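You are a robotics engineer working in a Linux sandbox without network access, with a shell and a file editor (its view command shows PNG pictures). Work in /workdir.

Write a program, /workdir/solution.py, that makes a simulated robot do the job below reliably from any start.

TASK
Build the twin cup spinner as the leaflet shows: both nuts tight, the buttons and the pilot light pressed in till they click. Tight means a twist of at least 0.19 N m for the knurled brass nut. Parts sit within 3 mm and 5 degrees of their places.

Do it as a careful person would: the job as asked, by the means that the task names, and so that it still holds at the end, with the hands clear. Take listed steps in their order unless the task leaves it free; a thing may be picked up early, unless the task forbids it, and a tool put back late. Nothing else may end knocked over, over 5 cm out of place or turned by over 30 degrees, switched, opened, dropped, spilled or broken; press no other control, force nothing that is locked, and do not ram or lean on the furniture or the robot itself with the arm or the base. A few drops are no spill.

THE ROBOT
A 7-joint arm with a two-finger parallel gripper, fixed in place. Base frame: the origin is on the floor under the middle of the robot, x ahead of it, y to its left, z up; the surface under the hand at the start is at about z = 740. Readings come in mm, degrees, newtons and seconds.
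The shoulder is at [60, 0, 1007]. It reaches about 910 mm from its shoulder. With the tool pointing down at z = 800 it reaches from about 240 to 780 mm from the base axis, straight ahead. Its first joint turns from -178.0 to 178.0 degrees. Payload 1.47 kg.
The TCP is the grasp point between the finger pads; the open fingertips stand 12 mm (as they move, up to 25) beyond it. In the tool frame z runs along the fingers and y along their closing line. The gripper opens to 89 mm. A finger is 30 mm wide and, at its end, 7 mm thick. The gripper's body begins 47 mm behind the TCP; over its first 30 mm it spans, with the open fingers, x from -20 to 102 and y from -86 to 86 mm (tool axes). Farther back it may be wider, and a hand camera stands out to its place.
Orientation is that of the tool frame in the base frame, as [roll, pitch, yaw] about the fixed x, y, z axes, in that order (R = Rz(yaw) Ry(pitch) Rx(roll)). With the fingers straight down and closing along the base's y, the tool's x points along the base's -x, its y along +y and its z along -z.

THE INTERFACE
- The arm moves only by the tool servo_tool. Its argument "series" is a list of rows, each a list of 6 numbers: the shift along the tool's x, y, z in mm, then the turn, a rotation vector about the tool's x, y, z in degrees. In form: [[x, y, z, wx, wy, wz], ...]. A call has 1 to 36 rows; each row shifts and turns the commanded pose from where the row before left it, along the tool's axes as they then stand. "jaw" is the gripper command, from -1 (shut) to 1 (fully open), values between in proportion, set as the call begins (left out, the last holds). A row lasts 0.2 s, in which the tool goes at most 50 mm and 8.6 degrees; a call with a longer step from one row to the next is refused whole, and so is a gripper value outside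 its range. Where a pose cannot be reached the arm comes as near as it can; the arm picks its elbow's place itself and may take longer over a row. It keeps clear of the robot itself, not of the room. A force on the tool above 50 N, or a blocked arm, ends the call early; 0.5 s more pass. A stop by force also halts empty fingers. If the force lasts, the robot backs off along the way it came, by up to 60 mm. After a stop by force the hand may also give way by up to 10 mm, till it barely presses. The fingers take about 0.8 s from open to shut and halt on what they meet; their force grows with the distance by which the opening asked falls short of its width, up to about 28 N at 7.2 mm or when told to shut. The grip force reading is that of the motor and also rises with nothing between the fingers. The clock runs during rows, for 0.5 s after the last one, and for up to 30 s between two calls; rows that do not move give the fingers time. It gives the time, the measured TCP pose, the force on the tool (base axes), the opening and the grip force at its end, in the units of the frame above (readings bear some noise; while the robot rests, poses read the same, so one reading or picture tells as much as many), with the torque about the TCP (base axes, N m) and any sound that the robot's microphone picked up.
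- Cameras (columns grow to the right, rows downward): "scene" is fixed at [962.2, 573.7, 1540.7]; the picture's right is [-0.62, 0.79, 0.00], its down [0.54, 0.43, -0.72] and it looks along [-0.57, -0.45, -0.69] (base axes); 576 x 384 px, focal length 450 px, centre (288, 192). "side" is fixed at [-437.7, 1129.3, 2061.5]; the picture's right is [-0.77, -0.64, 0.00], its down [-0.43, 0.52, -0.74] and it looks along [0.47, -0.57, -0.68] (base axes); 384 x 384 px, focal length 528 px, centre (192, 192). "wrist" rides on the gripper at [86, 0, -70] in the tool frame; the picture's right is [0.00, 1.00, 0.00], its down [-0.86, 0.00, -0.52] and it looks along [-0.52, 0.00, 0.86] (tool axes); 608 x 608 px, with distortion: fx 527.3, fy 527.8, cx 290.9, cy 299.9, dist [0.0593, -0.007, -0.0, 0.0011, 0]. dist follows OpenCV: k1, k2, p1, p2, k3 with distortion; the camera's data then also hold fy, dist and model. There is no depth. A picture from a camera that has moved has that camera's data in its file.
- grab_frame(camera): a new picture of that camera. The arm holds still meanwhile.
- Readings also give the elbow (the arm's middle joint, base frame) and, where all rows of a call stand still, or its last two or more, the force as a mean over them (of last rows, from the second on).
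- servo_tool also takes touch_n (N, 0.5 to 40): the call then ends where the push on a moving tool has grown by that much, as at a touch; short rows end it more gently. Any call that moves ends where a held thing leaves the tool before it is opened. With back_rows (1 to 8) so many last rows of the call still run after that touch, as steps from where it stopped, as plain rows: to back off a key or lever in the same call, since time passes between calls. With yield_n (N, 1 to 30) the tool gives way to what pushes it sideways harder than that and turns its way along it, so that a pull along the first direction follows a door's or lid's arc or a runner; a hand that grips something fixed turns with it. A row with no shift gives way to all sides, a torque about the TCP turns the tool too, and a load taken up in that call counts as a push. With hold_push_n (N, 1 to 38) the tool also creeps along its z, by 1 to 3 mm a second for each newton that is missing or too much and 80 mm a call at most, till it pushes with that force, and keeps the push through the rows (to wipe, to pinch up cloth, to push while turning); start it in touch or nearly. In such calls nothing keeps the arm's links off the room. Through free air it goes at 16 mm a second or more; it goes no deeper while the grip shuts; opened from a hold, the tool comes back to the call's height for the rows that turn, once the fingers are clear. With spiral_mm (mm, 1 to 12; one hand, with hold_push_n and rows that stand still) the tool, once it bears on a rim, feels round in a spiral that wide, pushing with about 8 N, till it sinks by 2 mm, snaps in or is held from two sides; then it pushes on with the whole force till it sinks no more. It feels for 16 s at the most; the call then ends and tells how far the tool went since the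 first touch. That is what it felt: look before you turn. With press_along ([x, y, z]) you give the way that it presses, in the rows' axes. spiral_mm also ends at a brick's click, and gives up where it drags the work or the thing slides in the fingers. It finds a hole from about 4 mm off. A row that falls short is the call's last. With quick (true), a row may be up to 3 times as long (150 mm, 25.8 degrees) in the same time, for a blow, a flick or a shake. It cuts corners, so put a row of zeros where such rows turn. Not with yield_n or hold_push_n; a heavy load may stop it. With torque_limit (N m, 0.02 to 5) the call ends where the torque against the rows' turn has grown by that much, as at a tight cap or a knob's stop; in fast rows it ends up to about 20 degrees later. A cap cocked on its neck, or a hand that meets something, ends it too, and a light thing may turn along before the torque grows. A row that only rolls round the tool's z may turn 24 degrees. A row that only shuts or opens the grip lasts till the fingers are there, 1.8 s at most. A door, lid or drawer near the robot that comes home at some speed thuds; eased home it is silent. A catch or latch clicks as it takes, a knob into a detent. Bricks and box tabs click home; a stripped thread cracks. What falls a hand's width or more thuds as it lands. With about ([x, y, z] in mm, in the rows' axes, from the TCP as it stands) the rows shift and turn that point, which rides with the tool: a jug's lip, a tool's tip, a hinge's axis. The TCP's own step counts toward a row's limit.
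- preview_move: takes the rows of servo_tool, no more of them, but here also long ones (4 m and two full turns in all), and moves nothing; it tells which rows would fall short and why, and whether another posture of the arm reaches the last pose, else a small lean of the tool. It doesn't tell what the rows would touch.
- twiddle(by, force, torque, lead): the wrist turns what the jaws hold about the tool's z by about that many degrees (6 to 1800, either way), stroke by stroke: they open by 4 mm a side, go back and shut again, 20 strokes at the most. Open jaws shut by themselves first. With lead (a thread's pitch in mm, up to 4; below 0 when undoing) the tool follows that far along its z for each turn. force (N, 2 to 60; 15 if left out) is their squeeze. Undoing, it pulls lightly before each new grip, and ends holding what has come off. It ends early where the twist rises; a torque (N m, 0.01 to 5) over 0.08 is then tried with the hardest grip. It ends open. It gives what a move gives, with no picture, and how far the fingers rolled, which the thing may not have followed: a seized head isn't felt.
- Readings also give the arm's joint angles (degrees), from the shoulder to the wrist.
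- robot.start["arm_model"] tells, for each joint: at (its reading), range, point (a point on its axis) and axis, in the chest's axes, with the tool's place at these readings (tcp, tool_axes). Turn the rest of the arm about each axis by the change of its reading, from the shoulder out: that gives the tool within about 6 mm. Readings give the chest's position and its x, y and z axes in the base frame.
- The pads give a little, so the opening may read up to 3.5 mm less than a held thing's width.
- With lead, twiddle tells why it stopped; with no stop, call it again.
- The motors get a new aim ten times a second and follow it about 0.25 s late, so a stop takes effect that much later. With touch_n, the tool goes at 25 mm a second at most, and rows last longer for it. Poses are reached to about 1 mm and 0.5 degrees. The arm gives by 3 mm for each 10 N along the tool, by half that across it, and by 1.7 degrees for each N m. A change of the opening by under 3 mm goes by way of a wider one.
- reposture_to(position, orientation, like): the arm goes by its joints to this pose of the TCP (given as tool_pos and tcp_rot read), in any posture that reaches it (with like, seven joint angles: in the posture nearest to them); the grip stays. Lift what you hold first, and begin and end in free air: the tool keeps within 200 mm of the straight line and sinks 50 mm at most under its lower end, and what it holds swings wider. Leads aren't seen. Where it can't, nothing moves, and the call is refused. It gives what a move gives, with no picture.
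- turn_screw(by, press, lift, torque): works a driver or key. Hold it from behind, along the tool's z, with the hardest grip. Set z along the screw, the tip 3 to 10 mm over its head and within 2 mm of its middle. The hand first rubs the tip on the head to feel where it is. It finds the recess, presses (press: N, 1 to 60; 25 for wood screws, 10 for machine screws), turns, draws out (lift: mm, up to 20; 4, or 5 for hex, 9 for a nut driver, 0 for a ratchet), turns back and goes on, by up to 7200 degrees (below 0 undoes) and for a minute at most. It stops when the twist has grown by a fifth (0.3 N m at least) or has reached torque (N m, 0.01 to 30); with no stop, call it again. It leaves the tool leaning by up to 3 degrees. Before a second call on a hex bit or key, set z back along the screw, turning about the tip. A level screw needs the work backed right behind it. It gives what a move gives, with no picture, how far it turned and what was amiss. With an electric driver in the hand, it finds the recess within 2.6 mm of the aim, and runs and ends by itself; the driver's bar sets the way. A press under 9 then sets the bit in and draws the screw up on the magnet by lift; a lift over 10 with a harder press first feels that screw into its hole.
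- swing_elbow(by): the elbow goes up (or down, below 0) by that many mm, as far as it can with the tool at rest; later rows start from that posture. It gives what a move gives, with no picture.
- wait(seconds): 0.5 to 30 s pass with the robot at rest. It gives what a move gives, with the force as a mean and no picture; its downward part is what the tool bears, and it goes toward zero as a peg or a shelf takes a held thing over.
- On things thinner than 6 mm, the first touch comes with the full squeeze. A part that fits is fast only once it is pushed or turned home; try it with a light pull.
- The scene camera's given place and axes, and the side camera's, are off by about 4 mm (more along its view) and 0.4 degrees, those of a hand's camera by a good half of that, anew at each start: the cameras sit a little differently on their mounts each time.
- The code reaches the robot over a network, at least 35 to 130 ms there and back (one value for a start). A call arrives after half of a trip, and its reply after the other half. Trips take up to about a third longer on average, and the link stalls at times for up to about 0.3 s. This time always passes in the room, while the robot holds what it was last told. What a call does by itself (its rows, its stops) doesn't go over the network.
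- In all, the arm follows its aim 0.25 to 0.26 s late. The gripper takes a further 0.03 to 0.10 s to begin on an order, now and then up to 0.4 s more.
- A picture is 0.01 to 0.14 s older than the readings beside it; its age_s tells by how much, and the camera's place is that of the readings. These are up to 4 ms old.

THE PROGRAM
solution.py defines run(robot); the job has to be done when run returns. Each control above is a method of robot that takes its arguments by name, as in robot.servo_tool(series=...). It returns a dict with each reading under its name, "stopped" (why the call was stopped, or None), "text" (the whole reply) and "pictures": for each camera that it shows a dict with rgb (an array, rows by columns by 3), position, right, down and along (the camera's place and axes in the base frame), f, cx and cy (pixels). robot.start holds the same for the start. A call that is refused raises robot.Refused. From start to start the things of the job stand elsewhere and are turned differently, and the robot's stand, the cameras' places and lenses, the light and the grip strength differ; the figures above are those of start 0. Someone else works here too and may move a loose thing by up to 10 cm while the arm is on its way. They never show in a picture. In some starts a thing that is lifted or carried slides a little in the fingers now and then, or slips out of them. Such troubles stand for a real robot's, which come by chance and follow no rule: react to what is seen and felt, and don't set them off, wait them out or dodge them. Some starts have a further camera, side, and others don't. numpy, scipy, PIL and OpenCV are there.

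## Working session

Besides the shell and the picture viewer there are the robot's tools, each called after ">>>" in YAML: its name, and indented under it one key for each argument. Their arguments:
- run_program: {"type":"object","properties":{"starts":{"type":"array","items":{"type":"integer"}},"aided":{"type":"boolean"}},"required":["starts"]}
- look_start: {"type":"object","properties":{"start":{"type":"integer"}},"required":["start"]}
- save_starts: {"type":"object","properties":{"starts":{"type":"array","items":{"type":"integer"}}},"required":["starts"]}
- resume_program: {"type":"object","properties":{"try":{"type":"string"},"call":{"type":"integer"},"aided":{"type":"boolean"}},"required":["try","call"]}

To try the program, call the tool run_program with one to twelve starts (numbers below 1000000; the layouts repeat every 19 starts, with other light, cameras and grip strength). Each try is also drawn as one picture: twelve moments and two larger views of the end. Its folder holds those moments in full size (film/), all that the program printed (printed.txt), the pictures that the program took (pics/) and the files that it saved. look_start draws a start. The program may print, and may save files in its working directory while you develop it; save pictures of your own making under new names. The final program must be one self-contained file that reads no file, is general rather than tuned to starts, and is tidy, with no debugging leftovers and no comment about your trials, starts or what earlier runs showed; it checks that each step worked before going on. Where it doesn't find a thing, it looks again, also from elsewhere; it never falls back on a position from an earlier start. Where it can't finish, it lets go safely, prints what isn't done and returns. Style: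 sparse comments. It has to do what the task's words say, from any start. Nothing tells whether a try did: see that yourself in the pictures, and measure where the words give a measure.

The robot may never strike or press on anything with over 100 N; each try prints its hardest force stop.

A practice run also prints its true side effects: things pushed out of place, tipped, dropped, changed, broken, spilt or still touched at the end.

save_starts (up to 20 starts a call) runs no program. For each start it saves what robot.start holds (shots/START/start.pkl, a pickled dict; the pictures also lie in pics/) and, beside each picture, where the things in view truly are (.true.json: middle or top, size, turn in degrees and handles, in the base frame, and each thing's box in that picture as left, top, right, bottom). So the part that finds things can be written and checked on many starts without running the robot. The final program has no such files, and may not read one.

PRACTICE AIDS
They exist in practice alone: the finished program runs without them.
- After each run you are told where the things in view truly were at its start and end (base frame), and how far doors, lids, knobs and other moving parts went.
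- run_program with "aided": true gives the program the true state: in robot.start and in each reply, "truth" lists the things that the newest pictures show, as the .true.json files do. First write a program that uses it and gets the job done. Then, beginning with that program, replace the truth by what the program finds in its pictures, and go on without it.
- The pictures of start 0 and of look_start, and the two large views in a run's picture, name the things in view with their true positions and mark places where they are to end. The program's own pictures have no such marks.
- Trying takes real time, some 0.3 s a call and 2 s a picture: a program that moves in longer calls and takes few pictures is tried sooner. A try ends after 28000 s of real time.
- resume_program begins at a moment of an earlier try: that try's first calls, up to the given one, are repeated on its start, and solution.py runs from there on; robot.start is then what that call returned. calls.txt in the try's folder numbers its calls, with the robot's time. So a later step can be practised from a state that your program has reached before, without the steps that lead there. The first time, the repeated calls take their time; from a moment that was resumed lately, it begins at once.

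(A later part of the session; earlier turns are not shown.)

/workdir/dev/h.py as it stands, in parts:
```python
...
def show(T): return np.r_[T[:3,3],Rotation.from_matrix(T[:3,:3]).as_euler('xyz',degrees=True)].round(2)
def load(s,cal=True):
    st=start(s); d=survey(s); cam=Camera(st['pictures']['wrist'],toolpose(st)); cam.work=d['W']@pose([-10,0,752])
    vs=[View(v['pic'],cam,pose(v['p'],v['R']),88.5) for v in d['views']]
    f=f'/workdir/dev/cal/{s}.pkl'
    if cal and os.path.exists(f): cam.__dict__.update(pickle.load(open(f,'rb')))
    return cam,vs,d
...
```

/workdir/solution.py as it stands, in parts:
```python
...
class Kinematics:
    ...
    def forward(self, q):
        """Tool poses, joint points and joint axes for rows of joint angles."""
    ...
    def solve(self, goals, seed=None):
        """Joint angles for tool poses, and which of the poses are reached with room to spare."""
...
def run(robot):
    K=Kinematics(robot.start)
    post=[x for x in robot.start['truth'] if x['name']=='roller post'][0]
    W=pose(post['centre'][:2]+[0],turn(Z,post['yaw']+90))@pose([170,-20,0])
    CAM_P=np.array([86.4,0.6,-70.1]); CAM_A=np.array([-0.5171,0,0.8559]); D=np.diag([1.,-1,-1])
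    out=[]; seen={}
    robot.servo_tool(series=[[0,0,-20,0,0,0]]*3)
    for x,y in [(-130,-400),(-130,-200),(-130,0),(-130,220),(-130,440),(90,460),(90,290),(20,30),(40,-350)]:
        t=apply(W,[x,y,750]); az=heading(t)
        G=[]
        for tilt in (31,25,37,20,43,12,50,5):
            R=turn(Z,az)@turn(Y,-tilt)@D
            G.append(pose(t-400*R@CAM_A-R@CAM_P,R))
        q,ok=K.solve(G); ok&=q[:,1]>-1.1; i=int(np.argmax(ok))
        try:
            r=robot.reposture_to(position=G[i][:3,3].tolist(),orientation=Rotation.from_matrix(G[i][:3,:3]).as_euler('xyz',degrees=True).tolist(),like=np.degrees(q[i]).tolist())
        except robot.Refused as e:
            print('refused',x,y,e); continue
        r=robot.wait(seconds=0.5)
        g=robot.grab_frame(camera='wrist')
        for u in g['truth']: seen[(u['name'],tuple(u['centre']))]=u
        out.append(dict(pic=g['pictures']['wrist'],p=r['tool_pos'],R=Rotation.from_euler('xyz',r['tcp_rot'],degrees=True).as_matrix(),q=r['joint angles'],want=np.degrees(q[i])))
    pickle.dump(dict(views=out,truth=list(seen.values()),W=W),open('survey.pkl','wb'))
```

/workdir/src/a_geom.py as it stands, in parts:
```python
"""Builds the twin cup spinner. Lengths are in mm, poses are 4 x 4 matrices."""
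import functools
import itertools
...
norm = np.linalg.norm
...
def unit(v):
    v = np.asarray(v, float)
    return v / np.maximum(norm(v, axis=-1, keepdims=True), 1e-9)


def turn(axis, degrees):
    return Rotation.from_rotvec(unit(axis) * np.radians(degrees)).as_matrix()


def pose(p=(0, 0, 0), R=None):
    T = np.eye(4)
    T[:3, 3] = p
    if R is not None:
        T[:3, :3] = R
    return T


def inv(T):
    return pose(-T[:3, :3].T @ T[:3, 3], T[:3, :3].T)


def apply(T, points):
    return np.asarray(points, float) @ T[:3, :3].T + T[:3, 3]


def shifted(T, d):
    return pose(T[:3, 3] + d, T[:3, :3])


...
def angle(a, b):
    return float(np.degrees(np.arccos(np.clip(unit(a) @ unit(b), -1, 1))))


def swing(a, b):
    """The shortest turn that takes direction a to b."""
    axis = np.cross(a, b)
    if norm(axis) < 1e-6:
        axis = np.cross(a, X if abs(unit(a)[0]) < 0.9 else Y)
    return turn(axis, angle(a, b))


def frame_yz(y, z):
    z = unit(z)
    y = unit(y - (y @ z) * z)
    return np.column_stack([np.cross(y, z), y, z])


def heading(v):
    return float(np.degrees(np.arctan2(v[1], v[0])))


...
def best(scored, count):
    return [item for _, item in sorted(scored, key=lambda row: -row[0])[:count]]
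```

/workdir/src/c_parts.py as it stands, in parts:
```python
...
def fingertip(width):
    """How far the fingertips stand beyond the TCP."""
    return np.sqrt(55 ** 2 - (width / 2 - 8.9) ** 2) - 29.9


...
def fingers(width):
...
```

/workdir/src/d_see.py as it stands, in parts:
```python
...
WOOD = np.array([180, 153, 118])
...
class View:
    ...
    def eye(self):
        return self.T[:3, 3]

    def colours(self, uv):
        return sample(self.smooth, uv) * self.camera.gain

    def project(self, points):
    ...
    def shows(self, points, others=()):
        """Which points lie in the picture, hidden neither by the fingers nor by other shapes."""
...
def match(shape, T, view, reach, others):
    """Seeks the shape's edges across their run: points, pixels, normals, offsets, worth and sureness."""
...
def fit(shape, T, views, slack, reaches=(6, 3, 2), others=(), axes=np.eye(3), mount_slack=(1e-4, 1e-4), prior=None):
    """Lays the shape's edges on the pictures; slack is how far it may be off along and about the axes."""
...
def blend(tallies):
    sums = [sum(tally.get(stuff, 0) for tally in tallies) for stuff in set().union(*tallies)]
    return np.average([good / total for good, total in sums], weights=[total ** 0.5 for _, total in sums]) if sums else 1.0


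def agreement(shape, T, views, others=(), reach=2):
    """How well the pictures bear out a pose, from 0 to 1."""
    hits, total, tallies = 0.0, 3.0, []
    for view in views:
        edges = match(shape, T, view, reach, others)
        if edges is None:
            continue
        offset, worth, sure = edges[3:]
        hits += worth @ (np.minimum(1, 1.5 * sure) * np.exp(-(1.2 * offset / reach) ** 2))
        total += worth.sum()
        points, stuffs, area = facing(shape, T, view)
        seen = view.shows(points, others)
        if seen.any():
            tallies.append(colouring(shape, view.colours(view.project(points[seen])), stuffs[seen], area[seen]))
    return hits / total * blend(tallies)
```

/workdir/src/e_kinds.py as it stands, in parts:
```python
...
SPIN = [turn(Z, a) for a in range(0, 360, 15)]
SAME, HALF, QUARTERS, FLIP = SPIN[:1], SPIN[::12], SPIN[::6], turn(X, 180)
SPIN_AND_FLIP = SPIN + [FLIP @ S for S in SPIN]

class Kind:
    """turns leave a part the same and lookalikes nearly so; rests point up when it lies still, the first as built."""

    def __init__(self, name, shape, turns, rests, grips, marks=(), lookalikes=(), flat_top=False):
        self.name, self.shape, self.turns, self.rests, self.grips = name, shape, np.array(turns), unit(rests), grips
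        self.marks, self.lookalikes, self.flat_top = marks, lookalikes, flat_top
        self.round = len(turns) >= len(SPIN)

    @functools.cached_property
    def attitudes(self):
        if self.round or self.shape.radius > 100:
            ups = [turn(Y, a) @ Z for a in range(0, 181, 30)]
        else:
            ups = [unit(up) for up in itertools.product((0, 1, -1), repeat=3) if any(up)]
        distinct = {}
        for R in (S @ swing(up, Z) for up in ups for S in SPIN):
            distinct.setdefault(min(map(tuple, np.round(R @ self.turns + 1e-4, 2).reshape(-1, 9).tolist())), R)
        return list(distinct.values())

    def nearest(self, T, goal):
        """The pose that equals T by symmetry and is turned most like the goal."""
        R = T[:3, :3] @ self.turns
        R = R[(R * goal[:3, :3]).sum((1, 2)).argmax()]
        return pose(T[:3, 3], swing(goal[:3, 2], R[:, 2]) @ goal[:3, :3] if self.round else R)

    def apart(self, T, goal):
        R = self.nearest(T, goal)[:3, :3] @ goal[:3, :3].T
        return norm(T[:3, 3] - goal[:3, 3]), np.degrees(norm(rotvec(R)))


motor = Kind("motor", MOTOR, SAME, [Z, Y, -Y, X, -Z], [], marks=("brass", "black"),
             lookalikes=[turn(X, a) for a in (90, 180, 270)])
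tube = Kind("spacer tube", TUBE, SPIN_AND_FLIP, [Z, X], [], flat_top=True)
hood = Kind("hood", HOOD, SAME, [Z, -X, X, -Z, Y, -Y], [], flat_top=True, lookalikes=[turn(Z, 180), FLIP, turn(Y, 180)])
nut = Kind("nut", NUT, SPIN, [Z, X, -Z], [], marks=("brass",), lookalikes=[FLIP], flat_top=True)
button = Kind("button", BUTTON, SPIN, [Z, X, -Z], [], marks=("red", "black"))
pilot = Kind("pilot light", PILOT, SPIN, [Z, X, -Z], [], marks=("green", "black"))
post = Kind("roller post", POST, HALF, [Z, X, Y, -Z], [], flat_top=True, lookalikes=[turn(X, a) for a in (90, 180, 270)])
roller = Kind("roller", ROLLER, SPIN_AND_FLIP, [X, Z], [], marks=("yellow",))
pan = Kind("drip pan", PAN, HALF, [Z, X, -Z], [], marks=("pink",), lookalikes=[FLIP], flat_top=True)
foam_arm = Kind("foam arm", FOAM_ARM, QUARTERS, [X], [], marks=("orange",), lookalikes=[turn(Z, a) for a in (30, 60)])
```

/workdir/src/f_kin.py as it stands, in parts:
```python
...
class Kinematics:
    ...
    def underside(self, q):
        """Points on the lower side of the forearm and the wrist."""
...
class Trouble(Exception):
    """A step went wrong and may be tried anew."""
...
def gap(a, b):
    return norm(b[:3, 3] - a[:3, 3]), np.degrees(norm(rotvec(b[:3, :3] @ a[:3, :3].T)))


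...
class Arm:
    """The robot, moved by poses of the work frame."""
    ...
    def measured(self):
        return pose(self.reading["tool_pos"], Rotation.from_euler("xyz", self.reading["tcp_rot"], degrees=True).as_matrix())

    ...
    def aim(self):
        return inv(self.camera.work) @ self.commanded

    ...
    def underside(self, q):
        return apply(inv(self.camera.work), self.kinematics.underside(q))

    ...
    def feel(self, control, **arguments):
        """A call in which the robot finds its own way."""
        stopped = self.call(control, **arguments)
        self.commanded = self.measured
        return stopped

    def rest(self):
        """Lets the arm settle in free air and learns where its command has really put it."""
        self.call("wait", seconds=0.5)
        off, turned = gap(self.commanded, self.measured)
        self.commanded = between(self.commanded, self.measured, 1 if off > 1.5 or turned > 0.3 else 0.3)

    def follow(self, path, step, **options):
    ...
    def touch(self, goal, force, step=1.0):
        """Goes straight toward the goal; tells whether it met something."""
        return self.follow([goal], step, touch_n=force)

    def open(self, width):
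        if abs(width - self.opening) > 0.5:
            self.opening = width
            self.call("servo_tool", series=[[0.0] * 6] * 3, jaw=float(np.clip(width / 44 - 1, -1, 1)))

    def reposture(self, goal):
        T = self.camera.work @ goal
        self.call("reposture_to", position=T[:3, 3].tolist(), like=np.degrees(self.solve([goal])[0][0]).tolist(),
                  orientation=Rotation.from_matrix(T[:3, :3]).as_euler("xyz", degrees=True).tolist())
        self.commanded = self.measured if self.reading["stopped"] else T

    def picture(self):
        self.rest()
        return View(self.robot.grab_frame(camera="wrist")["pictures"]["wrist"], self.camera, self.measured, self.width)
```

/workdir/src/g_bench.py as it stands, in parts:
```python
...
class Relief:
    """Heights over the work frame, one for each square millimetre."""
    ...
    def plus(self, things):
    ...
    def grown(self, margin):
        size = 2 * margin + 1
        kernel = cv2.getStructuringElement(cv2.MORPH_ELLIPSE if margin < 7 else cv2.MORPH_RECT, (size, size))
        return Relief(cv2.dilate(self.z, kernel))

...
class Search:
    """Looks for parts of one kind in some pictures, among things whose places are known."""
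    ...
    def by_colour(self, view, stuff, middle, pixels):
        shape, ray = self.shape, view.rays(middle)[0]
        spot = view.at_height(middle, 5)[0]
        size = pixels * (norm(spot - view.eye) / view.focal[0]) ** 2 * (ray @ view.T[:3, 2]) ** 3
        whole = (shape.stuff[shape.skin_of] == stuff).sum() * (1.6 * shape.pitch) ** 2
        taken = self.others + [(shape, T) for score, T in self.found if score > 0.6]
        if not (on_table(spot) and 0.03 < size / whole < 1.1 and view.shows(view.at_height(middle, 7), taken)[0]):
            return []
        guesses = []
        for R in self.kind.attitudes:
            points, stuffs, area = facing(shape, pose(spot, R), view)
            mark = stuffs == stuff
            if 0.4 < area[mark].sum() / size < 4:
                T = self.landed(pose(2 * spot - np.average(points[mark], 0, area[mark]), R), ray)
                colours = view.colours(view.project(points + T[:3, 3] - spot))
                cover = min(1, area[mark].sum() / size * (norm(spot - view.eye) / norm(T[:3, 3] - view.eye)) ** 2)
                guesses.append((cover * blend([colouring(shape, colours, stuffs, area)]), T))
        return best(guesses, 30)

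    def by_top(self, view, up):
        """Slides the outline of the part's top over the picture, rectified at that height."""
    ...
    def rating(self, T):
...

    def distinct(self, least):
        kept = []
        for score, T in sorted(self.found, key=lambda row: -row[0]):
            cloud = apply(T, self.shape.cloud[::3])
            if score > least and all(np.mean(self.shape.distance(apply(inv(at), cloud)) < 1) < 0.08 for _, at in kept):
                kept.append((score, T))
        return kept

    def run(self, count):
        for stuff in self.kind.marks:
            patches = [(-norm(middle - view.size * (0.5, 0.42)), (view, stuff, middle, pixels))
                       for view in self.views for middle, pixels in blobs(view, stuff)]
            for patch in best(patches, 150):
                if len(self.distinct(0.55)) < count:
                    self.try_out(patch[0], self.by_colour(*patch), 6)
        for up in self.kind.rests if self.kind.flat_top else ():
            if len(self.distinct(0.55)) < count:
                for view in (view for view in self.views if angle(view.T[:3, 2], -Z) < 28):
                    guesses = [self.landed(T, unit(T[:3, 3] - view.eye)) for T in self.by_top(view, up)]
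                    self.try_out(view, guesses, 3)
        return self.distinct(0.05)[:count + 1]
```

```bash
cd /workdir && python3 - <<'E'
s=open('src/e_kinds.py').read()
s=s[:s.index('motor = Kind(')]
s=s.replace('''

class Kind:''','''
STANDOFF = 50

Grip = collections.namedtuple("Grip", "T width cost")


def grips(centres, axes, width, depths, offsets=(0,), cost=0.0):
    """Ways to take a part across an axis; depths are those of the fingertips past the centre, the best first."""
    return [Grip(pose(centre, frame_yz(axis, turn(axis, pitch) @ (-X if axis[2] else -Z)))
                 @ pose((offset, 0, depth - fingertip(width))), width, cost + 5 * k + abs(offset))
            for centre, axis, pitch, (k, depth), offset
            in itertools.product(centres, axes, range(0, 360, 15), enumerate(depths), offsets)]


@functools.lru_cache(None)
def swept(width, play):
    """Points of the fingers as they come in open and shut on a part."""
    return np.vstack([fingers(width).cloud, fingers(width + play // 2).edge, fingers(width + play).cloud]
                     + [fingers(width + play).edge - back * Z for back in (12, 30, STANDOFF)])


PALM_SWEPT = np.vstack([PALM.cloud, PALM.edge - STANDOFF * Z])


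class Kind:''')
s=s.replace('''self.rests, self.grips = name''','''self.rests, self.all_grips = name''')
s=s.replace('''    @functools.cached_property
    def attitudes''','''    @functools.cached_property
    def grips(self):
        def clear(grip):
            points = apply(grip.T, np.vstack([swept(round(grip.width) + 2, 4)[::2], PALM.cloud]))
            return self.shape.distance(points[norm(points, axis=1) < self.shape.radius + 9]).min() > 0.3
        return list(filter(clear, self.all_grips))

    @functools.cached_property
    def attitudes''')
s+='''motor = Kind("motor", MOTOR, SAME, [Z, Y, -Y, X, -Z],
             grips([(-14, 0, 15)], [Y, -Y], 46, (12, 7, 3), (0, -6, 6))
             + grips([(-14, 0, 0), (-14, 0, -15)], [Y, -Y], 46, (8, 4), cost=20)
             + grips([(-14, 18 * a, 21 * b) for a in SIDES for b in SIDES], [X, -X], 20, (9, 6, 3), cost=60),
             marks=("brass", "black"), lookalikes=[turn(X, a) for a in (90, 180, 270)])
tube = Kind("spacer tube", TUBE, SPIN_AND_FLIP, [Z, X],
            grips([(0, 0, 36)], [Y], 14, (12, 8, 5), (0, -9, 9)) + grips([(0, 0, 0)], [Y], 14, (5,), cost=20),
            flat_top=True)
hood = Kind("hood", HOOD, SAME, [Z, -X, X, -Z, Y, -Y],
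            grips([(0, 0, 36)], [X, -X], 53, (14, 8), (0, -20, 20))
            + grips([(0, 80 * a, 30 * b) for a in SIDES for b in SIDES] + [(0, 0, -36)], [X, -X], 53, (22, 14), cost=60),
            flat_top=True, lookalikes=[turn(Z, 180), FLIP, turn(Y, 180)])
nut = Kind("nut", NUT, SPIN, [Z, X, -Z],
           grips([(0, 0, 2)], [Y], 25.2, (5.5, 3.5), (0, -5, 5, -10, 10))
           + grips([(0, 0, 0)], [Z, -Z], 14, (7, 4), (0, -8, 8), cost=10)
           + grips([(0, 0, 2)], [Y], 25.2, (1,), cost=40),
           marks=("brass",), lookalikes=[FLIP], flat_top=True)
button = Kind("button", BUTTON, SPIN, [Z, X, -Z], grips([(0, 0, 0.8)], [Y], 21, (3.8, 5.5), (0, -5, 5, -9, 9)),
              marks=("red", "black"))
pilot = Kind("pilot light", PILOT, SPIN, [Z, X, -Z], grips([(0, 0, 1.2)], [Y], 17, (3.8, 5.5), (0, -5, 5, -9, 9)),
             marks=("green", "black"))
post = Kind("roller post", POST, HALF, [Z, X, Y, -Z],
            grips([(0, 0, 9)], [X], 10, (12, 7)) + grips([(0, 0, 10)], [Y], 42, (12, 7, 3), (0, -12, 12), cost=8)
            + grips([(0, 0, -10)], [Y], 42, (7, 3), (0, -12, 12), cost=20),
            flat_top=True, lookalikes=[turn(X, a) for a in (90, 180, 270)])
roller = Kind("roller", ROLLER, SPIN_AND_FLIP, [X, Z],
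              grips([(0, 0, 0)], [Z], 26.8, (7, 4), (0, -7, 7))
              + grips([(0, 0, 9.7)], [Y], 18, (4,), (0, -9, 9), cost=80),
              marks=("yellow",))
pan = Kind("drip pan", PAN, HALF, [Z, X, -Z],
           grips([(0, 0, 2)], [Y], 54, (3.3, 1), (0, -10, 10)) + grips([(0, 0, 2)], [X], 80, (3.3,), cost=60)
           + grips([(28, 0, 0), (-28, 0, 0)], [Y], 54, (4, 1), (0, -10, 10), cost=40),
           marks=("pink",), lookalikes=[FLIP], flat_top=True)
foam_arm = Kind("foam arm", FOAM_ARM, QUARTERS, [X],
                grips([(0, 0, -38)], [S @ Y for S in SPIN[:6]], 21.8, (8, 5))
                + grips([(0, 0, 56)], [S @ Y for S in SPIN[:6]], 47.6, (10,), cost=40),
                marks=("orange",), lookalikes=[turn(Z, a) for a in (30, 60)])


class Place:
    """Where a part belongs; it is guided over the last entry mm, by the part at another place if it has a host."""

    def __init__(self, kind, at, R, entry, host=None):
        self.kind, self.T, self.entry, self.host = kind, pose(at, R), entry, host
        self.part = None

    @property
    def goal(self):
        if self.host is None:
            return self.T
        host = self.host.kind.nearest(self.host.part.T, self.host.T)
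        mate = apply(self.T, (0, 0, -92)) if self.kind is foam_arm else self.T[:3, 3]
        moved = (apply(host @ inv(self.host.T), mate) - mate) * (1, 1, 0)
        yaw = heading((host[:3, :3] @ self.host.T[:3, :3].T)[:, 0]) if self.kind is roller else 0
        return pose(self.T[:3, 3] + moved, turn(Z, yaw) @ self.T[:3, :3])


def leaflet():
    upright, across, lying = np.eye(3), turn(Z, -90), turn(X, 90)
    motors = [Place(motor, (-42 * s, 104, 63.5), across, 12) for s in SIDES]
    cover = Place(hood, (0, 124, 55), across, 112)
    posts = [Place(post, (-42 * s, -12, 29), across, 14) for s in SIDES]
    return [*motors,
            *(Place(tube, (-84 * s, 124, 53), upright, 112) for s in SIDES),
            cover,
            *(Place(nut, (-84 * s, 124, 111), upright, 14) for s in SIDES),
            Place(pilot, (0, 124, 107.1), upright, 8, cover),
            *(Place(button, (-38 * s, 124, 107.6), upright, 8, cover) for s in SIDES),
            *posts,
            *(Place(roller, (host.T[0, 3] - 11 * s, -12, 48), lying, 13, host) for host in posts for s in SIDES),
            *(Place(pan, (-42 * s, -86, 14), across, 5) for s in SIDES),
            *(Place(foam_arm, (host.T[0, 3], -17.5, 64.7), lying, 13, host) for host in motors)]


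'''
open('src/e_kinds.py','w').write(s)
s=open('src/a_geom.py').read().replace('import functools','import collections\nimport functools'); open('src/a_geom.py','w').write(s)
E
cat > src/h_plan.py <<'E'
# ---------------------------------------------------------------- planning

Move = collections.namedtuple("Move", "grip opening target final")


class Planner:
    """Chooses grips, viewpoints and ways over a relief."""

    def __init__(self, arm, relief):
        self.arm, self.relief = arm, relief
        self.tight, self.easy, self.near, self.wide = (relief.grown(margin) for margin in (1, 4, 8, 20))

    def jaws(self, T, width, least):
        """The cost of having the hand at a pose, and the widest opening that it has room for."""
        if self.near.room(apply(T, PALM_SWEPT)) > 4:
            for cost, relief, play in ((0, self.easy, 18), (4, self.easy, 10), (12, self.easy, 6),
                                       (20, self.tight, 10), (32, self.tight, 6)):
                play = min(play, 88 - round(width))
                if relief.room(apply(T, swept(round(width), play))) > least:
                    return cost, width + play
        return np.inf, 0

    def rate(self, poses, widths, rise, least=0.8):
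        """Costs (infinite where the hand cannot go) and openings for tool poses."""
        lean = np.degrees(np.arccos(np.clip(-poses[:, 2, 2], -1, 1)))
        slope = np.degrees(np.arcsin(np.clip(np.abs(poses[:, 2, 1]), 0, 1)))
        lowest = (poses[:, 2, 3] + fingertip(widths) * poses[:, 2, 2] - 15 * np.abs(poses[:, 2, 0])
                  - (widths / 2 + 7) * np.abs(poses[:, 2, 1]))
        costs, openings = np.full(len(poses), np.inf), np.zeros(len(poses))
        rows = np.flatnonzero((lean < 62) & (slope < 36) & (lowest > TABLE + least))
        if len(rows):
            q, reached = self.arm.solve(poses[rows])
            reached &= self.arm.solve(poses[rows] + pose(rise * Z) - np.eye(4), seed=q, spare=9)[1]
            reached &= self.wide.room(self.arm.underside(q)) > 10
            for i, joints in zip(rows[reached], np.degrees(q[reached])):
                cost, openings[i] = self.jaws(poses[i], widths[i], least)
                costs[i] = cost + 0.5 * lean[i] + 0.5 * slope[i] + abs(joints[6]) / 25 + max(0, 50 - joints[3]) / 3
        return costs, openings

    def options(self, kind, T, grips, rise=110, least=0.8):
        """For each grip that suits a part at T: its cost, the opening, and the part's pose turned to match."""
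        turned = np.array([T @ pose(R=S) for S in kind.turns])
        poses = np.array([turned @ grip.T for grip in grips.values()]).reshape(-1, 4, 4)
        widths = np.repeat([grip.width for grip in grips.values()], len(turned))
        costs, openings = (a.reshape(-1, len(turned)) for a in self.rate(poses, widths, rise, least))
        return {key: (row.min(), opening[row.argmin()], turned[row.argmin()])
                for key, row, opening in zip(grips, costs, openings) if row.min() < np.inf}

    def free_spots(self, radius):
        """Level places with room around them, well within reach."""
        z = self.relief.z[::5, ::5]
        spots = np.dstack([np.mgrid[0:z.shape[0], 0:z.shape[1]].transpose(1, 2, 0) * 5 + Relief.CORNER, z])
        level = (cv2.morphologyEx(z, cv2.MORPH_GRADIENT, np.ones((3, 3))) < 0.5) & (z < 1)
        level &= (np.abs(spots[..., 0] + 5) < 225) & (np.abs(spots[..., 1] - 30) < 620)
        room = 5 * cv2.distanceTransform(level.astype(np.uint8), cv2.DIST_L2, 5)
        air = 5 * cv2.distanceTransform((z < 25).astype(np.uint8), cv2.DIST_L2, 5)
        reach = norm(apply(self.arm.camera.work, spots)[..., :2], axis=2)
        score = np.minimum(room, radius + 45) + 0.6 * np.minimum(air, 140) - 0.3 * np.abs(reach - 520)
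        score[room < radius + 8] = -np.inf
        for _ in range(4):
            if score.max() > -np.inf:
                spot = spots.reshape(-1, 3)[score.argmax()]
                yield spot
                score[norm(spots - spot, axis=2) < 80] = -np.inf

    @staticmethod
    def usable(kind, up, grips):
        """The grips that suit a part lying on open ground with this side up."""
        ups = up @ kind.turns
        floor = (kind.shape.cloud @ up).min()

        def suits(grip):
            x, y, z, height = (ups @ grip.T[:3]).T
            return np.any((z < -0.48) & (np.abs(y) < 0.1) & (104 * np.minimum(x, 0) - 47 * z + height > floor + 5)
                          & (height + fingertip(grip.width) * z - 15 * np.abs(x) > floor + 0.3))
        return {key: grip for key, grip in grips.items() if suits(grip)}

    def staging(self, kind, up, grips, takes, onward):
        """A move to a free spot, with this side up, from where one of the onward grips takes the part."""
        grips = {key: grips[key] for key in best([(-takes[key][0] - grips[key].cost, key) for key in grips], 10)}
        R = swing(up, Z)
        cloud = kind.shape.cloud @ R.T
        for spot in self.free_spots(norm(cloud[:, :2], axis=1).max()) if grips else ():
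            moves = []
            for S in SAME if kind.round and abs(up[2]) > 0.9 else SPIN[::2]:
                puts = self.options(kind, pose(spot - cloud[:, 2].min() * Z, S @ R), grips, least=0.3)
                moves += best([(-cost, (-cost, (key, puts[key][2]))) for key in puts
                               for cost in [takes[key][0] + puts[key][0] + grips[key].cost]], 1)
            rated = []
            for score, (key, target) in sorted(moves, key=lambda row: -row[0]):
                if len(rated) < 4:
                    further = [cost + onward[k].cost for k, (cost, _, _) in self.options(kind, target, onward).items()]
                    rated += [(score - min(further), (key, target))] if further else []
            if rated:
                return best(rated, 1)[0]
        return None

    def transfer(self, kind, T, place=None):
        """The next move that brings a part nearer to its place, or else out of the way."""
        def move(key, target, final):
            _, opening, turned = takes[key]
            return turned, Move(every[key], opening, target, final)

        every = dict(enumerate(kind.grips))
        takes = self.options(kind, T, every)
        at_hand, onward = {key: every[key] for key in takes}, every
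        if place:
            fitting = {key: grip for key, grip in every.items() if kind is not nut or norm(grip.T[:2, 2:]) < 0.1}
            puts = self.options(kind, place.goal, fitting, place.entry + 45, least=0.3)
            both = [(-takes[key][0] - puts[key][0] - every[key].cost, key) for key in takes if key in puts]
            for key in best(both, 1):
                return move(key, puts[key][2], True)
            onward = {key: every[key] for key in puts}
        rests = list(kind.rests)
        while rests and onward and takes:
            nearer = [up for up in rests if self.usable(kind, up, onward)]
            for up in nearer:
                staged = self.staging(kind, up, self.usable(kind, up, at_hand), takes, self.usable(kind, up, onward))
                if staged:
                    return move(*staged, False)
            rests = [up for up in rests if not any(up is done for done in nearer)]
            onward = {key: grip for up in nearer for key, grip in self.usable(kind, up, every).items()}
        return T, None

    def headroom(self, poses, q, load=None):
        hand = np.vstack([fingers(round(max(self.arm.width, 0))).edge[::2], PALM.cloud[::2], *([] if load is None else [load])])
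        points = hand @ poses[:, :3, :3].transpose(0, 2, 1) + poses[:, None, :3, 3]
        return np.minimum(self.wide.room(points), self.wide.room(self.arm.underside(q)))

    def way(self, goal, load=None):
        """Poses that lead up, across as the joints would go, and down to the goal."""
        start = self.arm.aim
        low = min(start[2, 3], goal[2, 3])
        if load is None and norm((goal - start)[:2, 3]) > 200:
            low = max(low, 160)
        for height in low + np.array([0, 15, 30, 50, 70, 90, 110, 135, 160, 200, 250, 300]):
            ends = np.array([shifted(T, max(0, height - T[2, 3]) * Z) for T in (start, goal)])
            (a, b), reached = self.arm.solve(ends, seed=[self.arm.joints, self.arm.solve([goal], spare=5)[0][0]], spare=4)
            q = np.linspace(a, b, 3 + int(np.degrees(np.abs(b - a)) @ (0.4, 0.3, 0.2, 0.2, 0.1, 0.1, 0.1)))
            across = inv(self.arm.camera.work) @ self.arm.kinematics.forward(q)[0]
            if reached.all() and self.headroom(across, q, load).min() > 12:
                return [ends[0], *across[1:-1], ends[1], goal]
        raise Trouble("there is no free way")

    def viewpoint(self, target, distances, slants, earlier=(), radius=0):
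        """A tool pose that shows the target, near the present one and from a side not yet seen."""
        mount, outward = self.arm.camera.mount, heading(target - inv(self.arm.camera.work)[:3, 3])
        rows = list(itertools.product(enumerate(distances), range(-150, 151, 30), (-14, 0, 15, 31, 48, 66)))
        poses = np.array([pose(target, turn(Z, outward + yaw) @ turn(Y, -pitch) @ FLIP)
                          @ pose(-mount[:3, 3] - distance * mount[:3, :3] @ (0, -0.1, 1)) for (_, distance), yaw, pitch in rows])
        q, reached = self.arm.solve(poses)
        eyes = (poses @ mount)[:, :3, 3]
        sights = unit(eyes - target)
        slant = np.degrees(np.arccos(sights[:, 2]))
        lines = target + sights[:, None] * np.arange(radius + 8, 160, 3)[:, None]
        cost = (np.array([12 * k for (k, _), _, _ in rows]) + np.degrees(np.abs(q - self.arm.joints)).max(1) / 8
                + 1.5 * np.abs(slant - np.clip(slant, *slants)) + 80 * (self.near.room(lines) < 0))
        if earlier:
            cost -= [min(60, *(angle(sight, view.eye - target) for view in earlier))
                     + min(gap(T, view.tool)[1] for view in earlier) / 6 for sight, T in zip(sights, poses)]
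        for i in np.flatnonzero(reached)[np.argsort(cost[reached])]:
            if self.headroom(poses[i:i + 1], q[i:i + 1])[0] > 25:
                return poses[i]
        raise Trouble("there is no place to look from")


E
cat > src/i_job.py <<'E'
# ---------------------------------------------------------------- the job

FIXTURES = [(PLATE, np.eye(4)), (FURNITURE, np.eye(4))]
SURVEY = [(-140, 0), (-140, -210), (-140, -420), (70, -420), (-40, -310), (70, -200),
          (70, 210), (150, 350), (70, 450), (-40, 520), (-140, 420), (-40, 320), (-140, 210)]


class Part:
    def __init__(self, kind):
        self.kind, self.T, self.built = kind, None, False


class Job:
    def __init__(self, robot):
        self.arm, self.places = Arm(robot), leaflet()
        self.parts = [Part(place.kind) for place in self.places]
        self.ground = Relief().plus(FIXTURES + [(RACKS, np.eye(4))])
        self.held = self.grasp = None

    def things(self, but=None):
        return [(part.kind.shape, part.T) for part in self.parts
                if part.T is not None and part is not but and part is not self.held]

    def planner(self, but=None):
        relief = self.ground.plus(self.things(but))
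        return Planner(self.arm, relief)

    def travel(self, goal, planner=None):
        planner = planner or self.planner()
        if self.held:
            self.arm.follow(planner.way(goal, apply(self.grasp, self.held.kind.shape.cloud[::2])), 28)
        else:
            self.arm.follow(planner.way(goal), 45)

    def look(self, planner, target, *wishes):
        self.travel(planner.viewpoint(np.array(target, float), *wishes), planner)
        self.arm.open(88)
        return self.arm.picture()

    # -------------------------------------------------------- finding things

    def find_plate(self):
        arm, camera = self.arm, self.arm.camera
        plate = Kind("plate", PLATE, SAME, [Z], [])
        arm.move(shifted(arm.aim, max(0, 1130 - arm.aim[2, 3]) * Z), 30)
        first = heading(arm.measured[:3, 3])
        for side in (0, -30, 30, -60, 60, -15, 15, -45, 45, -90, 90):
            camera.work = pose(R=turn(Z, first + side)) @ pose((560, 0, 740 - TABLE))
            try:
                arm.reposture(pose((-38, 0, 370), turn(Y, -31) @ FLIP))
            except Trouble:
                continue
            view = arm.picture()
            fits = [fit(PLATE, T, [view], (9, 9, 9, 0.01, 0.01, 4), (10, 6, 3))
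                    for T in Search(plate, [view], [], None).by_top(view, Z)]
            for T in best([(agreement(PLATE, T, [view]), T) for T in fits], 1):
                LOG("plate", side, agreement(PLATE, T, [view]), view.shows(apply(T, PLATE.edge)).mean())
                if agreement(PLATE, T, [view]) > 0.35 and view.shows(apply(T, PLATE.edge)).mean() > 0.6:
                    camera.work = camera.work @ T
                    return view
        raise Trouble("the plate was not found")

    def calibrate(self, views, overhead):
        """Finds the work frame and the camera's mount from the plate, seen from all sides."""
        camera = self.arm.camera
        for y, distance in ((0, 400), (90, 300), (-40, 300), (90, 300), (-40, 300), (90, 300), (0, 340)):
            views.append(self.look(overhead, (0, y, 20), (distance, distance + 50), (25, 45), views))
        camera.work = camera.work @ fit(PLATE, np.eye(4), views, (8, 8, 8, 0.01, 0.01, 2), (16, 10, 5, 3), mount_slack=(4, 0.6))
        board = np.array([(x, y, 0.0) for x in range(-190, -115, 5) for y in range(-400, 400, 5)])
        logs = np.log(4 + np.vstack([view.colours(view.project(board))[view.shows(board)] for view in views]))
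        wood = np.exp(np.median(logs - logs[:, 1:2], 0) + np.median(logs[:, 1])) - 4
        camera.gain = (WOOD / wood).astype(np.float32)

    def survey(self):
        camera = self.arm.camera
        overhead = Planner(self.arm, Relief(np.maximum(self.ground.z, 110)))
        close = [self.find_plate()]
        self.calibrate(close, overhead)
        views = [self.look(overhead, (x, y, 0), (400, 360), (0, 7)) for x, y in SURVEY]
        self.spot(views)
        camera.work = camera.work @ fit(PLATE, np.eye(4), close + views, (2, 2, 2, 0.01, 0.01, 1), (3, 2, 2),
                                        self.things(), mount_slack=(2, 0.3))

    def spot(self, views):
        """Seeks all parts whose places are not known."""
        for kind in (hood, foam_arm, pan, roller, tube, post, button, pilot, motor, nut):
            lost = [part for part in self.parts if part.kind is kind and part.T is None]
            if lost:
                found = Search(kind, views, FIXTURES + self.things(), self.ground.plus(self.things())).run(len(lost))
                LOG("spot", kind.name, [(round(score, 2), T[:3, 3].round().tolist()) for score, T in found])
                for part, (score, T) in zip(lost, found):
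                    if score > 0.25:
                        part.T = T

    def seek(self, part, near):
        """Looks again for a part, first where it was and then everywhere."""
        part.T = None
        overhead = Planner(self.arm, Relief(np.maximum(self.planner().relief.z, 110)))
        if near is not None:
            target = near * (1, 1, 0)
            views = [self.look(overhead, target, (380, 340), (0, 7))]
            for _ in range(2):
                views.append(self.look(overhead, target, (380, 340), (18, 26), views))
            self.spot(views)
        if part.T is None:
            self.spot([self.look(overhead, (x, y, 0), (380, 340), (10, 22)) for x, y in SURVEY])
        if part.T is None:
            raise Trouble(f"a {part.kind.name} was not found")

    def identify(self, part, views):
        """The part's pose in close pictures, how well it is borne out, and by how much it beats its lookalikes."""
        kind, others = part.kind, FIXTURES + self.things(part)
        search = Search(kind, views, others, self.ground.plus(self.things(part)))
        return search.settle(part.T)

    def inspect(self, part):
        kind = part.kind
        for _ in range(3):
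            if part.T is None:
                self.seek(part, None)
            planner, target = self.planner(), part.T[:3, 3]
            distances = 175 + 1.3 * kind.shape.radius + np.array([0, 45, 100])
            views = [self.look(planner, target, distances + 30, (10, 24), (), kind.shape.radius)]
            for count in range(2, 6):
                views.append(self.look(planner, target, distances, (38, 52), views, kind.shape.radius))
                T, score, lead = self.identify(part, views)
                LOG("inspect", kind.name, count, SHOW(T), score, lead, views=views, T=T, T0=part.T, others=self.things(part))
                if score < 0.25 or lead > 0.06:
                    break
            if score >= 0.25:
                part.T = T
                return views
            self.seek(part, target)
        raise Trouble(f"a {kind.name} could not be made out")

    # -------------------------------------------------------- handling

    def take(self, part, move, views):
        arm, shape, others = self.arm, part.kind.shape, FIXTURES + self.things(part)
        arm.open(move.opening)
        self.travel(part.T @ move.grip.T @ pose(-STANDOFF * Z))
        view = arm.picture()
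        T = fit(shape, part.T, [view] + views, (1, 1, 1, 0.2, 0.2, 2), (5, 2), others)
        LOG("pregrasp", SHOW(inv(part.T) @ T), agreement(shape, T, [view], others, 4), views=[view], T=T)
        if agreement(shape, T, [view], others, 4) < 0.15:
            raise Trouble(f"the {part.kind.name} has moved")
        part.T, goal = T, T @ move.grip.T
        arm.touch(goal @ pose(-25 * Z), 6, 5)
        arm.rest()
        if arm.touch(goal, 6, 4) and gap(arm.tool, goal)[0] > 1.5:
            raise Trouble(f"the fingers met something beside the {part.kind.name}")
        arm.open(0)
        LOG("closed", arm.width, move.grip.width, SHOW(inv(goal) @ arm.tool), arm.reading["ft_force"])
        if not -4.5 < arm.width - move.grip.width < 2:
            arm.open(move.opening)
            raise Trouble(f"the fingers missed the {part.kind.name}")
        self.held, self.grasp = part, inv(move.grip.T)
        self.grasp = shifted(self.grasp, (inv(arm.tool) @ goal)[:3, 3] * (1, 0, 1))
        arm.move(shifted(arm.aim, 25 * Z), 6)
        self.check_grasp()

    def check_grasp(self):
        """Sees how the part sits in the fingers."""
        view, shape = self.arm.picture(), self.held.kind.shape
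        tool = view.tool
        T = fit(shape, tool @ self.grasp, [view], (1, 0.3, 1, 0.5, 2, 0.5), (12, 6, 3), axes=tool[:3, :3])
        LOG("inhand", SHOW(inv(tool) @ T @ inv(self.grasp)), (inv(tool) @ T - self.grasp)[:3, 3], agreement(shape, T, [view], reach=3),
            self.arm.reading["ft_force"], self.arm.reading["ft_torque"], views=[view], T=T, T0=tool @ self.grasp)
        self.grasp = inv(tool) @ T

    def bring(self, target, width, entry):
        """Carries the part over its target; returns the tool pose that sets it there and the opening to let go."""
        arm, kind = self.arm, self.held.kind
        self.travel(shifted(target @ inv(self.grasp), (entry + 15) * Z))
        self.check_grasp()
        tool = target @ inv(self.grasp)
        opening = self.planner().jaws(tool, width, -1)[1] or width + 6
        for above in (6, 3):
            arm.touch(shifted(tool, (entry + above) * Z), 4, 3)
            arm.rest()
        return tool, opening

    def let_go(self, opening):
        arm, part = self.arm, self.held
        part.T, self.held = arm.tool @ self.grasp, None
        arm.open(opening)
        arm.move(arm.aim @ pose(-STANDOFF * Z), 10)

    def lower(self, tool, entry):
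        """Lowers the part till it bears on something; returns how far it is over its seat."""
        arm = self.arm
        if entry < 30 or not arm.touch(shifted(tool, 22 * Z), 3, 2.5):
            arm.touch(shifted(tool, -4 * Z), 3)
        LOG("lower", (arm.tool - tool)[:3, 3], arm.reading["ft_force"], arm.reading["stopped"] is not None)
        return arm.tool[2, 3] - tool[2, 3]

    def insert(self, part, move, place):
        arm = self.arm
        tool, opening = self.bring(move.target, move.grip.width, place.entry)
        arm.heard = ""
        high = self.lower(tool, place.entry)
        if part.kind is nut:
            arm.feel("servo_tool", series=[[0.0] * 6] * 5, hold_push_n=6)
            LOG("nut", (arm.tool - tool)[:3, 3])
            for _ in range(6):
                arm.feel("twiddle", by=1800, torque=0.3, lead=1)
                LOG("twiddle", (arm.tool - tool)[:3, 3], TEXT(arm.reading))
                if arm.tool[2, 3] - tool[2, 3] < 1.5:
                    break
        elif part.kind in (button, pilot):
            arm.feel("servo_tool", series=[[0.0] * 6] * 10, hold_push_n=20, spiral_mm=2,
                     press_along=(-arm.tool[2, :3]).tolist())
            LOG("press", (arm.tool - tool)[:3, 3], TEXT(arm.reading))
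        elif high > 2.5:
            arm.feel("servo_tool", series=[[0.0] * 6] * 10, hold_push_n=6, spiral_mm=3,
                     press_along=(-arm.tool[2, :3]).tolist())
            LOG("spiral", (arm.tool - tool)[:3, 3], TEXT(arm.reading))
        self.let_go(opening)
        view = arm.picture()
        others = FIXTURES + self.things(part)
        part.T = fit(part.kind.shape, move.target, [view], (2, 2, 0.5, 1, 1, 3), (8, 4, 2), others)
        LOG("placed", part.kind.name, (part.T - place.T)[:3, 3], part.kind.apart(part.T, place.T), agreement(part.kind.shape, part.T, [view], others, 3),
            views=[view], T=part.T)
        part.built, place.part = True, part

    def set_down(self, move):
        tool, opening = self.bring(move.target, move.grip.width, 2)
        self.lower(tool, 2)
        self.let_go(opening)

    def build(self, place):
        part = min((part for part in self.parts if part.kind is place.kind and not part.built),
                   key=lambda part: 1e4 if part.T is None else gap(part.T, place.T)[0])
        for _ in range(4):
            views = self.inspect(part)
            part.T, move = self.planner(part).transfer(part.kind, part.T, place)
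            if move is None:
                raise Trouble(f"there is no way to take the {part.kind.name}")
            LOG("plan", move.final, SHOW(part.T @ move.grip.T), SHOW(move.target @ move.grip.T), move.grip.width, move.opening)
            self.take(part, move, views)
            if move.final:
                return self.insert(part, move, place)
            self.set_down(move)

    def run(self):
        self.survey()
        for place in self.places:
            self.build(place)


def run(robot):
    Job(robot).run()
E
python3 - <<'E'
s=open('/workdir/src/g_bench.py').read()
s=s.replace('''    def distinct(self, least):''','''    def refined(self, T):
        return fit(self.shape, T, self.views, (6, 6, 6, 15, 15, 15), (14, 8, 4, 2), self.others)

    def settle(self, guess):
        """The best pose near a guess, its rating, and by how much it beats its lookalikes."""
        kind, shape = self.kind, self.shape
        T = self.refined(guess)
        self.found.append((self.rating(T), T))
        self.run(1)
        T = best([row for row in self.found if gap(row[1], guess)[0] < 20 + shape.radius / 2] or self.found, 1)[0]
        rivals = [(evidence(shape, T, self.views, self.others), T)
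                  for T in (self.refined(T @ pose(R=R)) for R in [np.eye(3), *kind.lookalikes])]
        top, T = max(rivals, key=lambda row: row[0])
        second = max([score for score, other in rivals if kind.apart(other, T)[1] > 20], default=0)
        up = max((kind.rests @ kind.turns).reshape(-1, 3), key=lambda up: T[2, :3] @ up)
        level = pose(T[:3, 3], swing(T[:3, :3] @ up, Z) @ T[:3, :3])
        if gap(level, T)[1] < 1 + 80 / shape.radius:
            T = fit(shape, level, self.views, (2, 2, 2, 0.01, 0.01, 3), (3, 2), self.others)
        return T, self.rating(T), (top - second) / max(top, 1)

    def distinct(self, least):''')
s=s.replace('distinct(0.55)','distinct(0.45)').replace('if score > 0.6]','if score > 0.45]')
open('/workdir/src/g_bench.py','w').write(s)
s=open('/workdir/src/d_see.py').read()
s=s.replace('''def agreement(shape, T, views, others=(), reach=2):
    """How well the pictures bear out a pose, from 0 to 1."""
''','''def compare(shape, T, views, others, reach):
    """The edges found, the edges expected and how well the colours fit."""
''')
s=s.replace('''    return hits / total * blend(tallies)
''','''    return hits, total, blend(tallies)


def agreement(shape, T, views, others=(), reach=2):
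    """How well the pictures bear out a pose, from 0 to 1."""
    hits, total, colour = compare(shape, T, views, others, reach)
    return hits / total * colour


def evidence(shape, T, views, others):
    """Like agreement, but it favours the pose that explains more edges."""
    hits, total, colour = compare(shape, T, views, others, 3)
    return (hits - 0.25 * total) * colour
''')
open('/workdir/src/d_see.py','w').write(s)
E
cat > dev/hook.py <<'E'


# ---- dev hook
import pickle, time, traceback, os
np.set_printoptions(precision=2, suppress=True, linewidth=200)
_EV, _VIEWS, _ST = [], [], dict(n=0, t0=time.time())
def SHOW(T): return np.r_[T[:3, 3], Rotation.from_matrix(T[:3, :3]).as_euler('xyz', degrees=True)].round(1)
def TEXT(r): return ' | '.join(l for l in r['text'].split('\n') if l.split(':')[0] not in ('time', 'tool_pos', 'tcp_rot', 'grasp_force', 'joint angles', 'elbow', 'chest position', 'chest axes'))
_SH = {id(v): k for k, v in list(globals().items()) if isinstance(v, Shape)}
def LOG(*a, **k):
    if 'views' in k: k['views'] = [v.id for v in k['views']]
    if 'others' in k: k['others'] = [(_SH[id(s)], T) for s, T in k['others']]
    if k: k['kind'] = _ST.get('kind'); _EV.append((a[0], k))
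    _ST['out'].write(' '.join([f"[{_ST['n']}|{time.time()-_ST['t0']:.0f}s]"] + [f'{x:.2f}' if isinstance(x, float) else str(np.array(x)) if isinstance(x, tuple) else str(x) for x in a] + [str(k.get('views', ''))]).replace('np.float64', '') + '\n')
_vi = View.__init__
def _vinit(self, picture, camera, hand, width):
    _vi(self, picture, camera, hand, width); self.id = len(_VIEWS)
    _VIEWS.append(dict(pic={**picture, 'rgb': cv2.imencode('.png', picture['rgb'], [cv2.IMWRITE_PNG_COMPRESSION, 1])[1]}, hand=hand, width=width))
View.__init__ = _vinit
class _Proxy:
    def __init__(s, r): s.r = r; s.start = r.start; s.Refused = r.Refused
    def __getattr__(s, n):
        f = getattr(s.r, n)
        def g(**k):
            _ST['n'] += 1; r = f(**k)
            if 'sound' in r['text'] or 'microphone' in r['text'] or (r.get('stopped') and 'as was asked' not in r['stopped']): LOG('  !!', n, TEXT(r))
            return r
        return g
_build = Job.build
def _b(self, place):
    _ST['kind'] = place.kind.name; _ST['job'] = self; i = self.places.index(place)
    LOG('==== place', i, place.kind.name, 'robot time', self.arm.reading['time'], self.arm.reading['joint angles'])
    _ST.setdefault('snap', {})[i] = dict(call=_ST['n'], i=i, cam={k: v.tolist() for k, v in self.arm.camera.__dict__.items()}, commanded=self.arm.commanded.tolist(), opening=float(self.arm.opening),
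        parts=[(None if p.T is None else p.T.tolist(), p.built) for p in self.parts], places=[None if p.part is None else self.parts.index(p.part) for p in self.places])
    if i >= STOP_AT: raise SystemExit
    if i in SKIP: return
    return _build(self, place)
Job.build = _b
_survey = Job.survey
def _s(self):
    _ST['job'] = self
    if not RESUME: return _survey(self)
    for k, v in RESUME['cam'].items(): setattr(self.arm.camera, k, np.array(v, np.float32 if k == 'gain' else float))
    self.arm.commanded = np.array(RESUME['commanded']); self.arm.opening = RESUME['opening']; _ST['n'] = RESUME['call']
    for p, (T, b) in zip(self.parts, RESUME['parts']): p.T, p.built = None if T is None else np.array(T), b
    for p, i in zip(self.places, RESUME['places']): p.part = None if i is None else self.parts[i]
    SKIP.extend(range(RESUME['i']))
Job.survey = _s
_run = run
def run(robot):
    _ST['out'] = open('log.txt', 'w', buffering=1); _ST['t0'] = time.time()
    if RESUME and 'arm_model' not in robot.start: robot.start['arm_model'] = RESUME['arm_model']
    if RESUME and not robot.start.get('pictures', {}).get('wrist'): robot.start['pictures'] = dict(wrist=dict(position=[0, 0, 0], down=[0, 1, 0], along=[0, 0, 1]))
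    try: _run(_Proxy(robot))
    except SystemExit: pass
    except BaseException: LOG(traceback.format_exc()); print(traceback.format_exc()[-300:])
    job = _ST.get('job')
    pickle.dump(dict(ev=_EV, views=_VIEWS, cam=job.arm.camera.__dict__, snap=_ST.get('snap'), start={k: v for k, v in robot.start.items() if k != 'pictures'}), open('log.pkl', 'wb'))
E
cat > build.py <<'E'
"""build.py final | dev [stop=N] [skip=a,b] [resume=RUN:i]"""
import sys,glob,re,pickle,ast
src=''.join(open(f).read() for f in sorted(glob.glob('/workdir/src/*.py')))
o=dict(a.split('=') for a in sys.argv[2:])
if sys.argv[1]=='final':
    lines=src.split('\n')
    for n in ast.walk(ast.parse(src)):
        if isinstance(n,ast.Expr) and isinstance(n.value,ast.Call) and getattr(n.value.func,'id','')=='LOG':
            for i in range(n.lineno-1,n.end_lineno): lines[i]=None
    src='\n'.join(l for l in lines if l is not None)
else:
    R=None
    if 'resume' in o:
        r,i=o['resume'].split(':'); d=pickle.load(open(glob.glob(f'/workdir/runs/{r}/log.pkl')[0],'rb')); R=d['snap'][int(i)]; R['arm_model']=d['start']['arm_model']; print('resume call',R['call'])
    src+=f"\n\nSTOP_AT={o.get('stop',99)}\nSKIP=[{o.get('skip','')}]\nRESUME={R!r}\n"+open('/workdir/dev/hook.py').read()
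    if 'extra' in o: src+=open(o['extra']).read()
compile(src,'s','exec'); open('/workdir/solution.py','w').write(src); print(len(src.split('\n')),'lines')
E
cat > dev/t5.py <<'E'
exec(open('/workdir/dev/h.py').read())
import types
def LOG(*a,**k): pass
def SHOW(T): return show(T)
for s in map(int,sys.argv[1:]):
    cam,vs,d=load(s); job=Job(types.SimpleNamespace(start=start(s))); job.arm.camera=cam
    f=f'/workdir/dev/cal/parts{s}.pkl'; t=time.time()
    if os.path.exists(f):
        for p,T in zip(job.parts,pickle.load(open(f,'rb'))): p.T=T
    else: job.spot(vs); pickle.dump([p.T for p in job.parts],open(f,'wb'))
    print(s,'spot',round(time.time()-t))
    for place,part in zip(job.places,job.parts):
        if part.T is None: print('missing',part.kind.name)
        else:
            if part.kind is pan and part.T[2,2]<0: part.T=part.T@pose(R=FLIP)
            for _ in range(4):
                t=time.time(); T,m=job.planner(part).transfer(part.kind,part.T,place)
                print(' ',part.kind.name,T[:3,3].round(),round(angle(T[:3,2],Z)),m and (m.final,m.grip.width,m.opening,m.grip.cost,'lean',round(angle((T@m.grip.T)[:3,2],-Z)),round(angle((m.target@m.grip.T)[:3,2],-Z)),m.target[:3,3].round().tolist()),round(time.time()-t,1),flush=True)
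                if not m or m.final: break
                part.T=m.target
        part.T=place.T; place.part=part
E
export OMP_NUM_THREADS=1 OPENBLAS_NUM_THREADS=1; python3 dev/t5.py 5 2>&1 | sed 's/np.float64//g'
```

```text
5 spot 59
  motor [114. 354.  26.] 2 (True, 46, (64.0), 16.0, 'lean', 17, 15, [42.0, 104.0, 64.0]) 1.0
  motor [64. -9. 49.] 98 None 0.2
  spacer tube [-80. 320.  47.] 0 (True, 14, (32.0), 0.0, 'lean', 0, 0, [84.0, 124.0, 53.0]) 2.9
  spacer tube [-80. 380.  47.] 0 (True, 14, (32.0), 0.0, 'lean', 0, 0, [-84.0, 124.0, 53.0]) 3.1
  hood [ 34. 218.  48.] 0 (True, 53, (71.0), 0.0, 'lean', 0, 0, [0.0, 124.0, 55.0]) 1.9
  nut [-99. 244.   7.] 4 (True, 25.2, (43.2), 0.0, 'lean', 4, 0, [84.0, 124.0, 111.0]) 0.9
  nut [ 41. 460.  -5.] 5 (True, 25.2, (43.2), 0.0, 'lean', 5, 0, [-84.0, 124.0, 111.0]) 0.3
  pilot light [-163.  149.   10.] 4 (False, 17, (27.0), 9.0, 'lean', 31, 30, [-65.0, 300.0, 11.0]) 2.3
  pilot light [-65. 300.  11.] 0 (True, 17, (35.0), 0.0, 'lean', 0, 0, [0.0, 124.0, 107.0]) 2.3
  button [116. 406.  11.] 2 (True, 21, (39.0), 0.0, 'lean', 2, 0, [38.0, 124.0, 108.0]) 2.2
  button [-52. 437.  -1.] 2 (True, 21, (39.0), 5.0, 'lean', 2, 0, [-38.0, 124.0, 108.0]) 2.2
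  roller post [-160.   20.   24.] 3 (True, 42, (60.0), 8, 'lean', 3, 0, [42.0, -12.0, 29.0]) 0.4
  roller post [-160.  -50.   23.] 0 (True, 10, (28.0), 0.0, 'lean', 0, 0, [-42.0, -12.0, 29.0]) 0.3
  roller [ -55. -195.   14.] 90 (True, 26.8, (44.8), 0.0, 'lean', 1, 0, [53.0, -12.0, 48.0]) 2.1
  roller [ -55. -375.   14.] 90 (True, 26.8, (44.8), 7.0, 'lean', 0, 0, [31.0, -12.0, 48.0]) 2.5
  roller [-182.  439.    2.] 35 (False, 18, (36.0), 80, 'lean', 40, 15, [-65.0, 300.0, 9.0]) 5.1
  roller [-65. 300.   9.] 90 (True, 26.8, (44.8), 0.0, 'lean', 0, 0, [-31.0, -12.0, 48.0]) 2.3
  roller [ -56. -314.   18.] 89 (True, 26.8, (44.8), 7.0, 'lean', 1, 0, [-53.0, -12.0, 48.0]) 2.3
  drip pan [-127. -369.    7.] 1 (True, 54, (72.0), 0.0, 'lean', 1, 0, [42.0, -86.0, 14.0]) 0.5
  drip pan [-172. -189.    5.] 5 (True, 54, (72.0), 0.0, 'lean', 5, 0, [-42.0, -86.0, 14.0]) 0.3
  foam arm [  95. -285.   30.] 90 (True, 21.8, (39.8), 0.0, 'lean', 4, 0, [42.0, -18.0, 65.0]) 0.6
  foam arm [  15. -285.   34.] 93 (True, 21.8, (39.8), 0.0, 'lean', 5, 0, [-42.0, -18.0, 65.0]) 0.2
```

```bash
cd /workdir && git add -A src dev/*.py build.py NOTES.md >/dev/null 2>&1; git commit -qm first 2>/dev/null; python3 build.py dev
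```

```text
1524 lines
```

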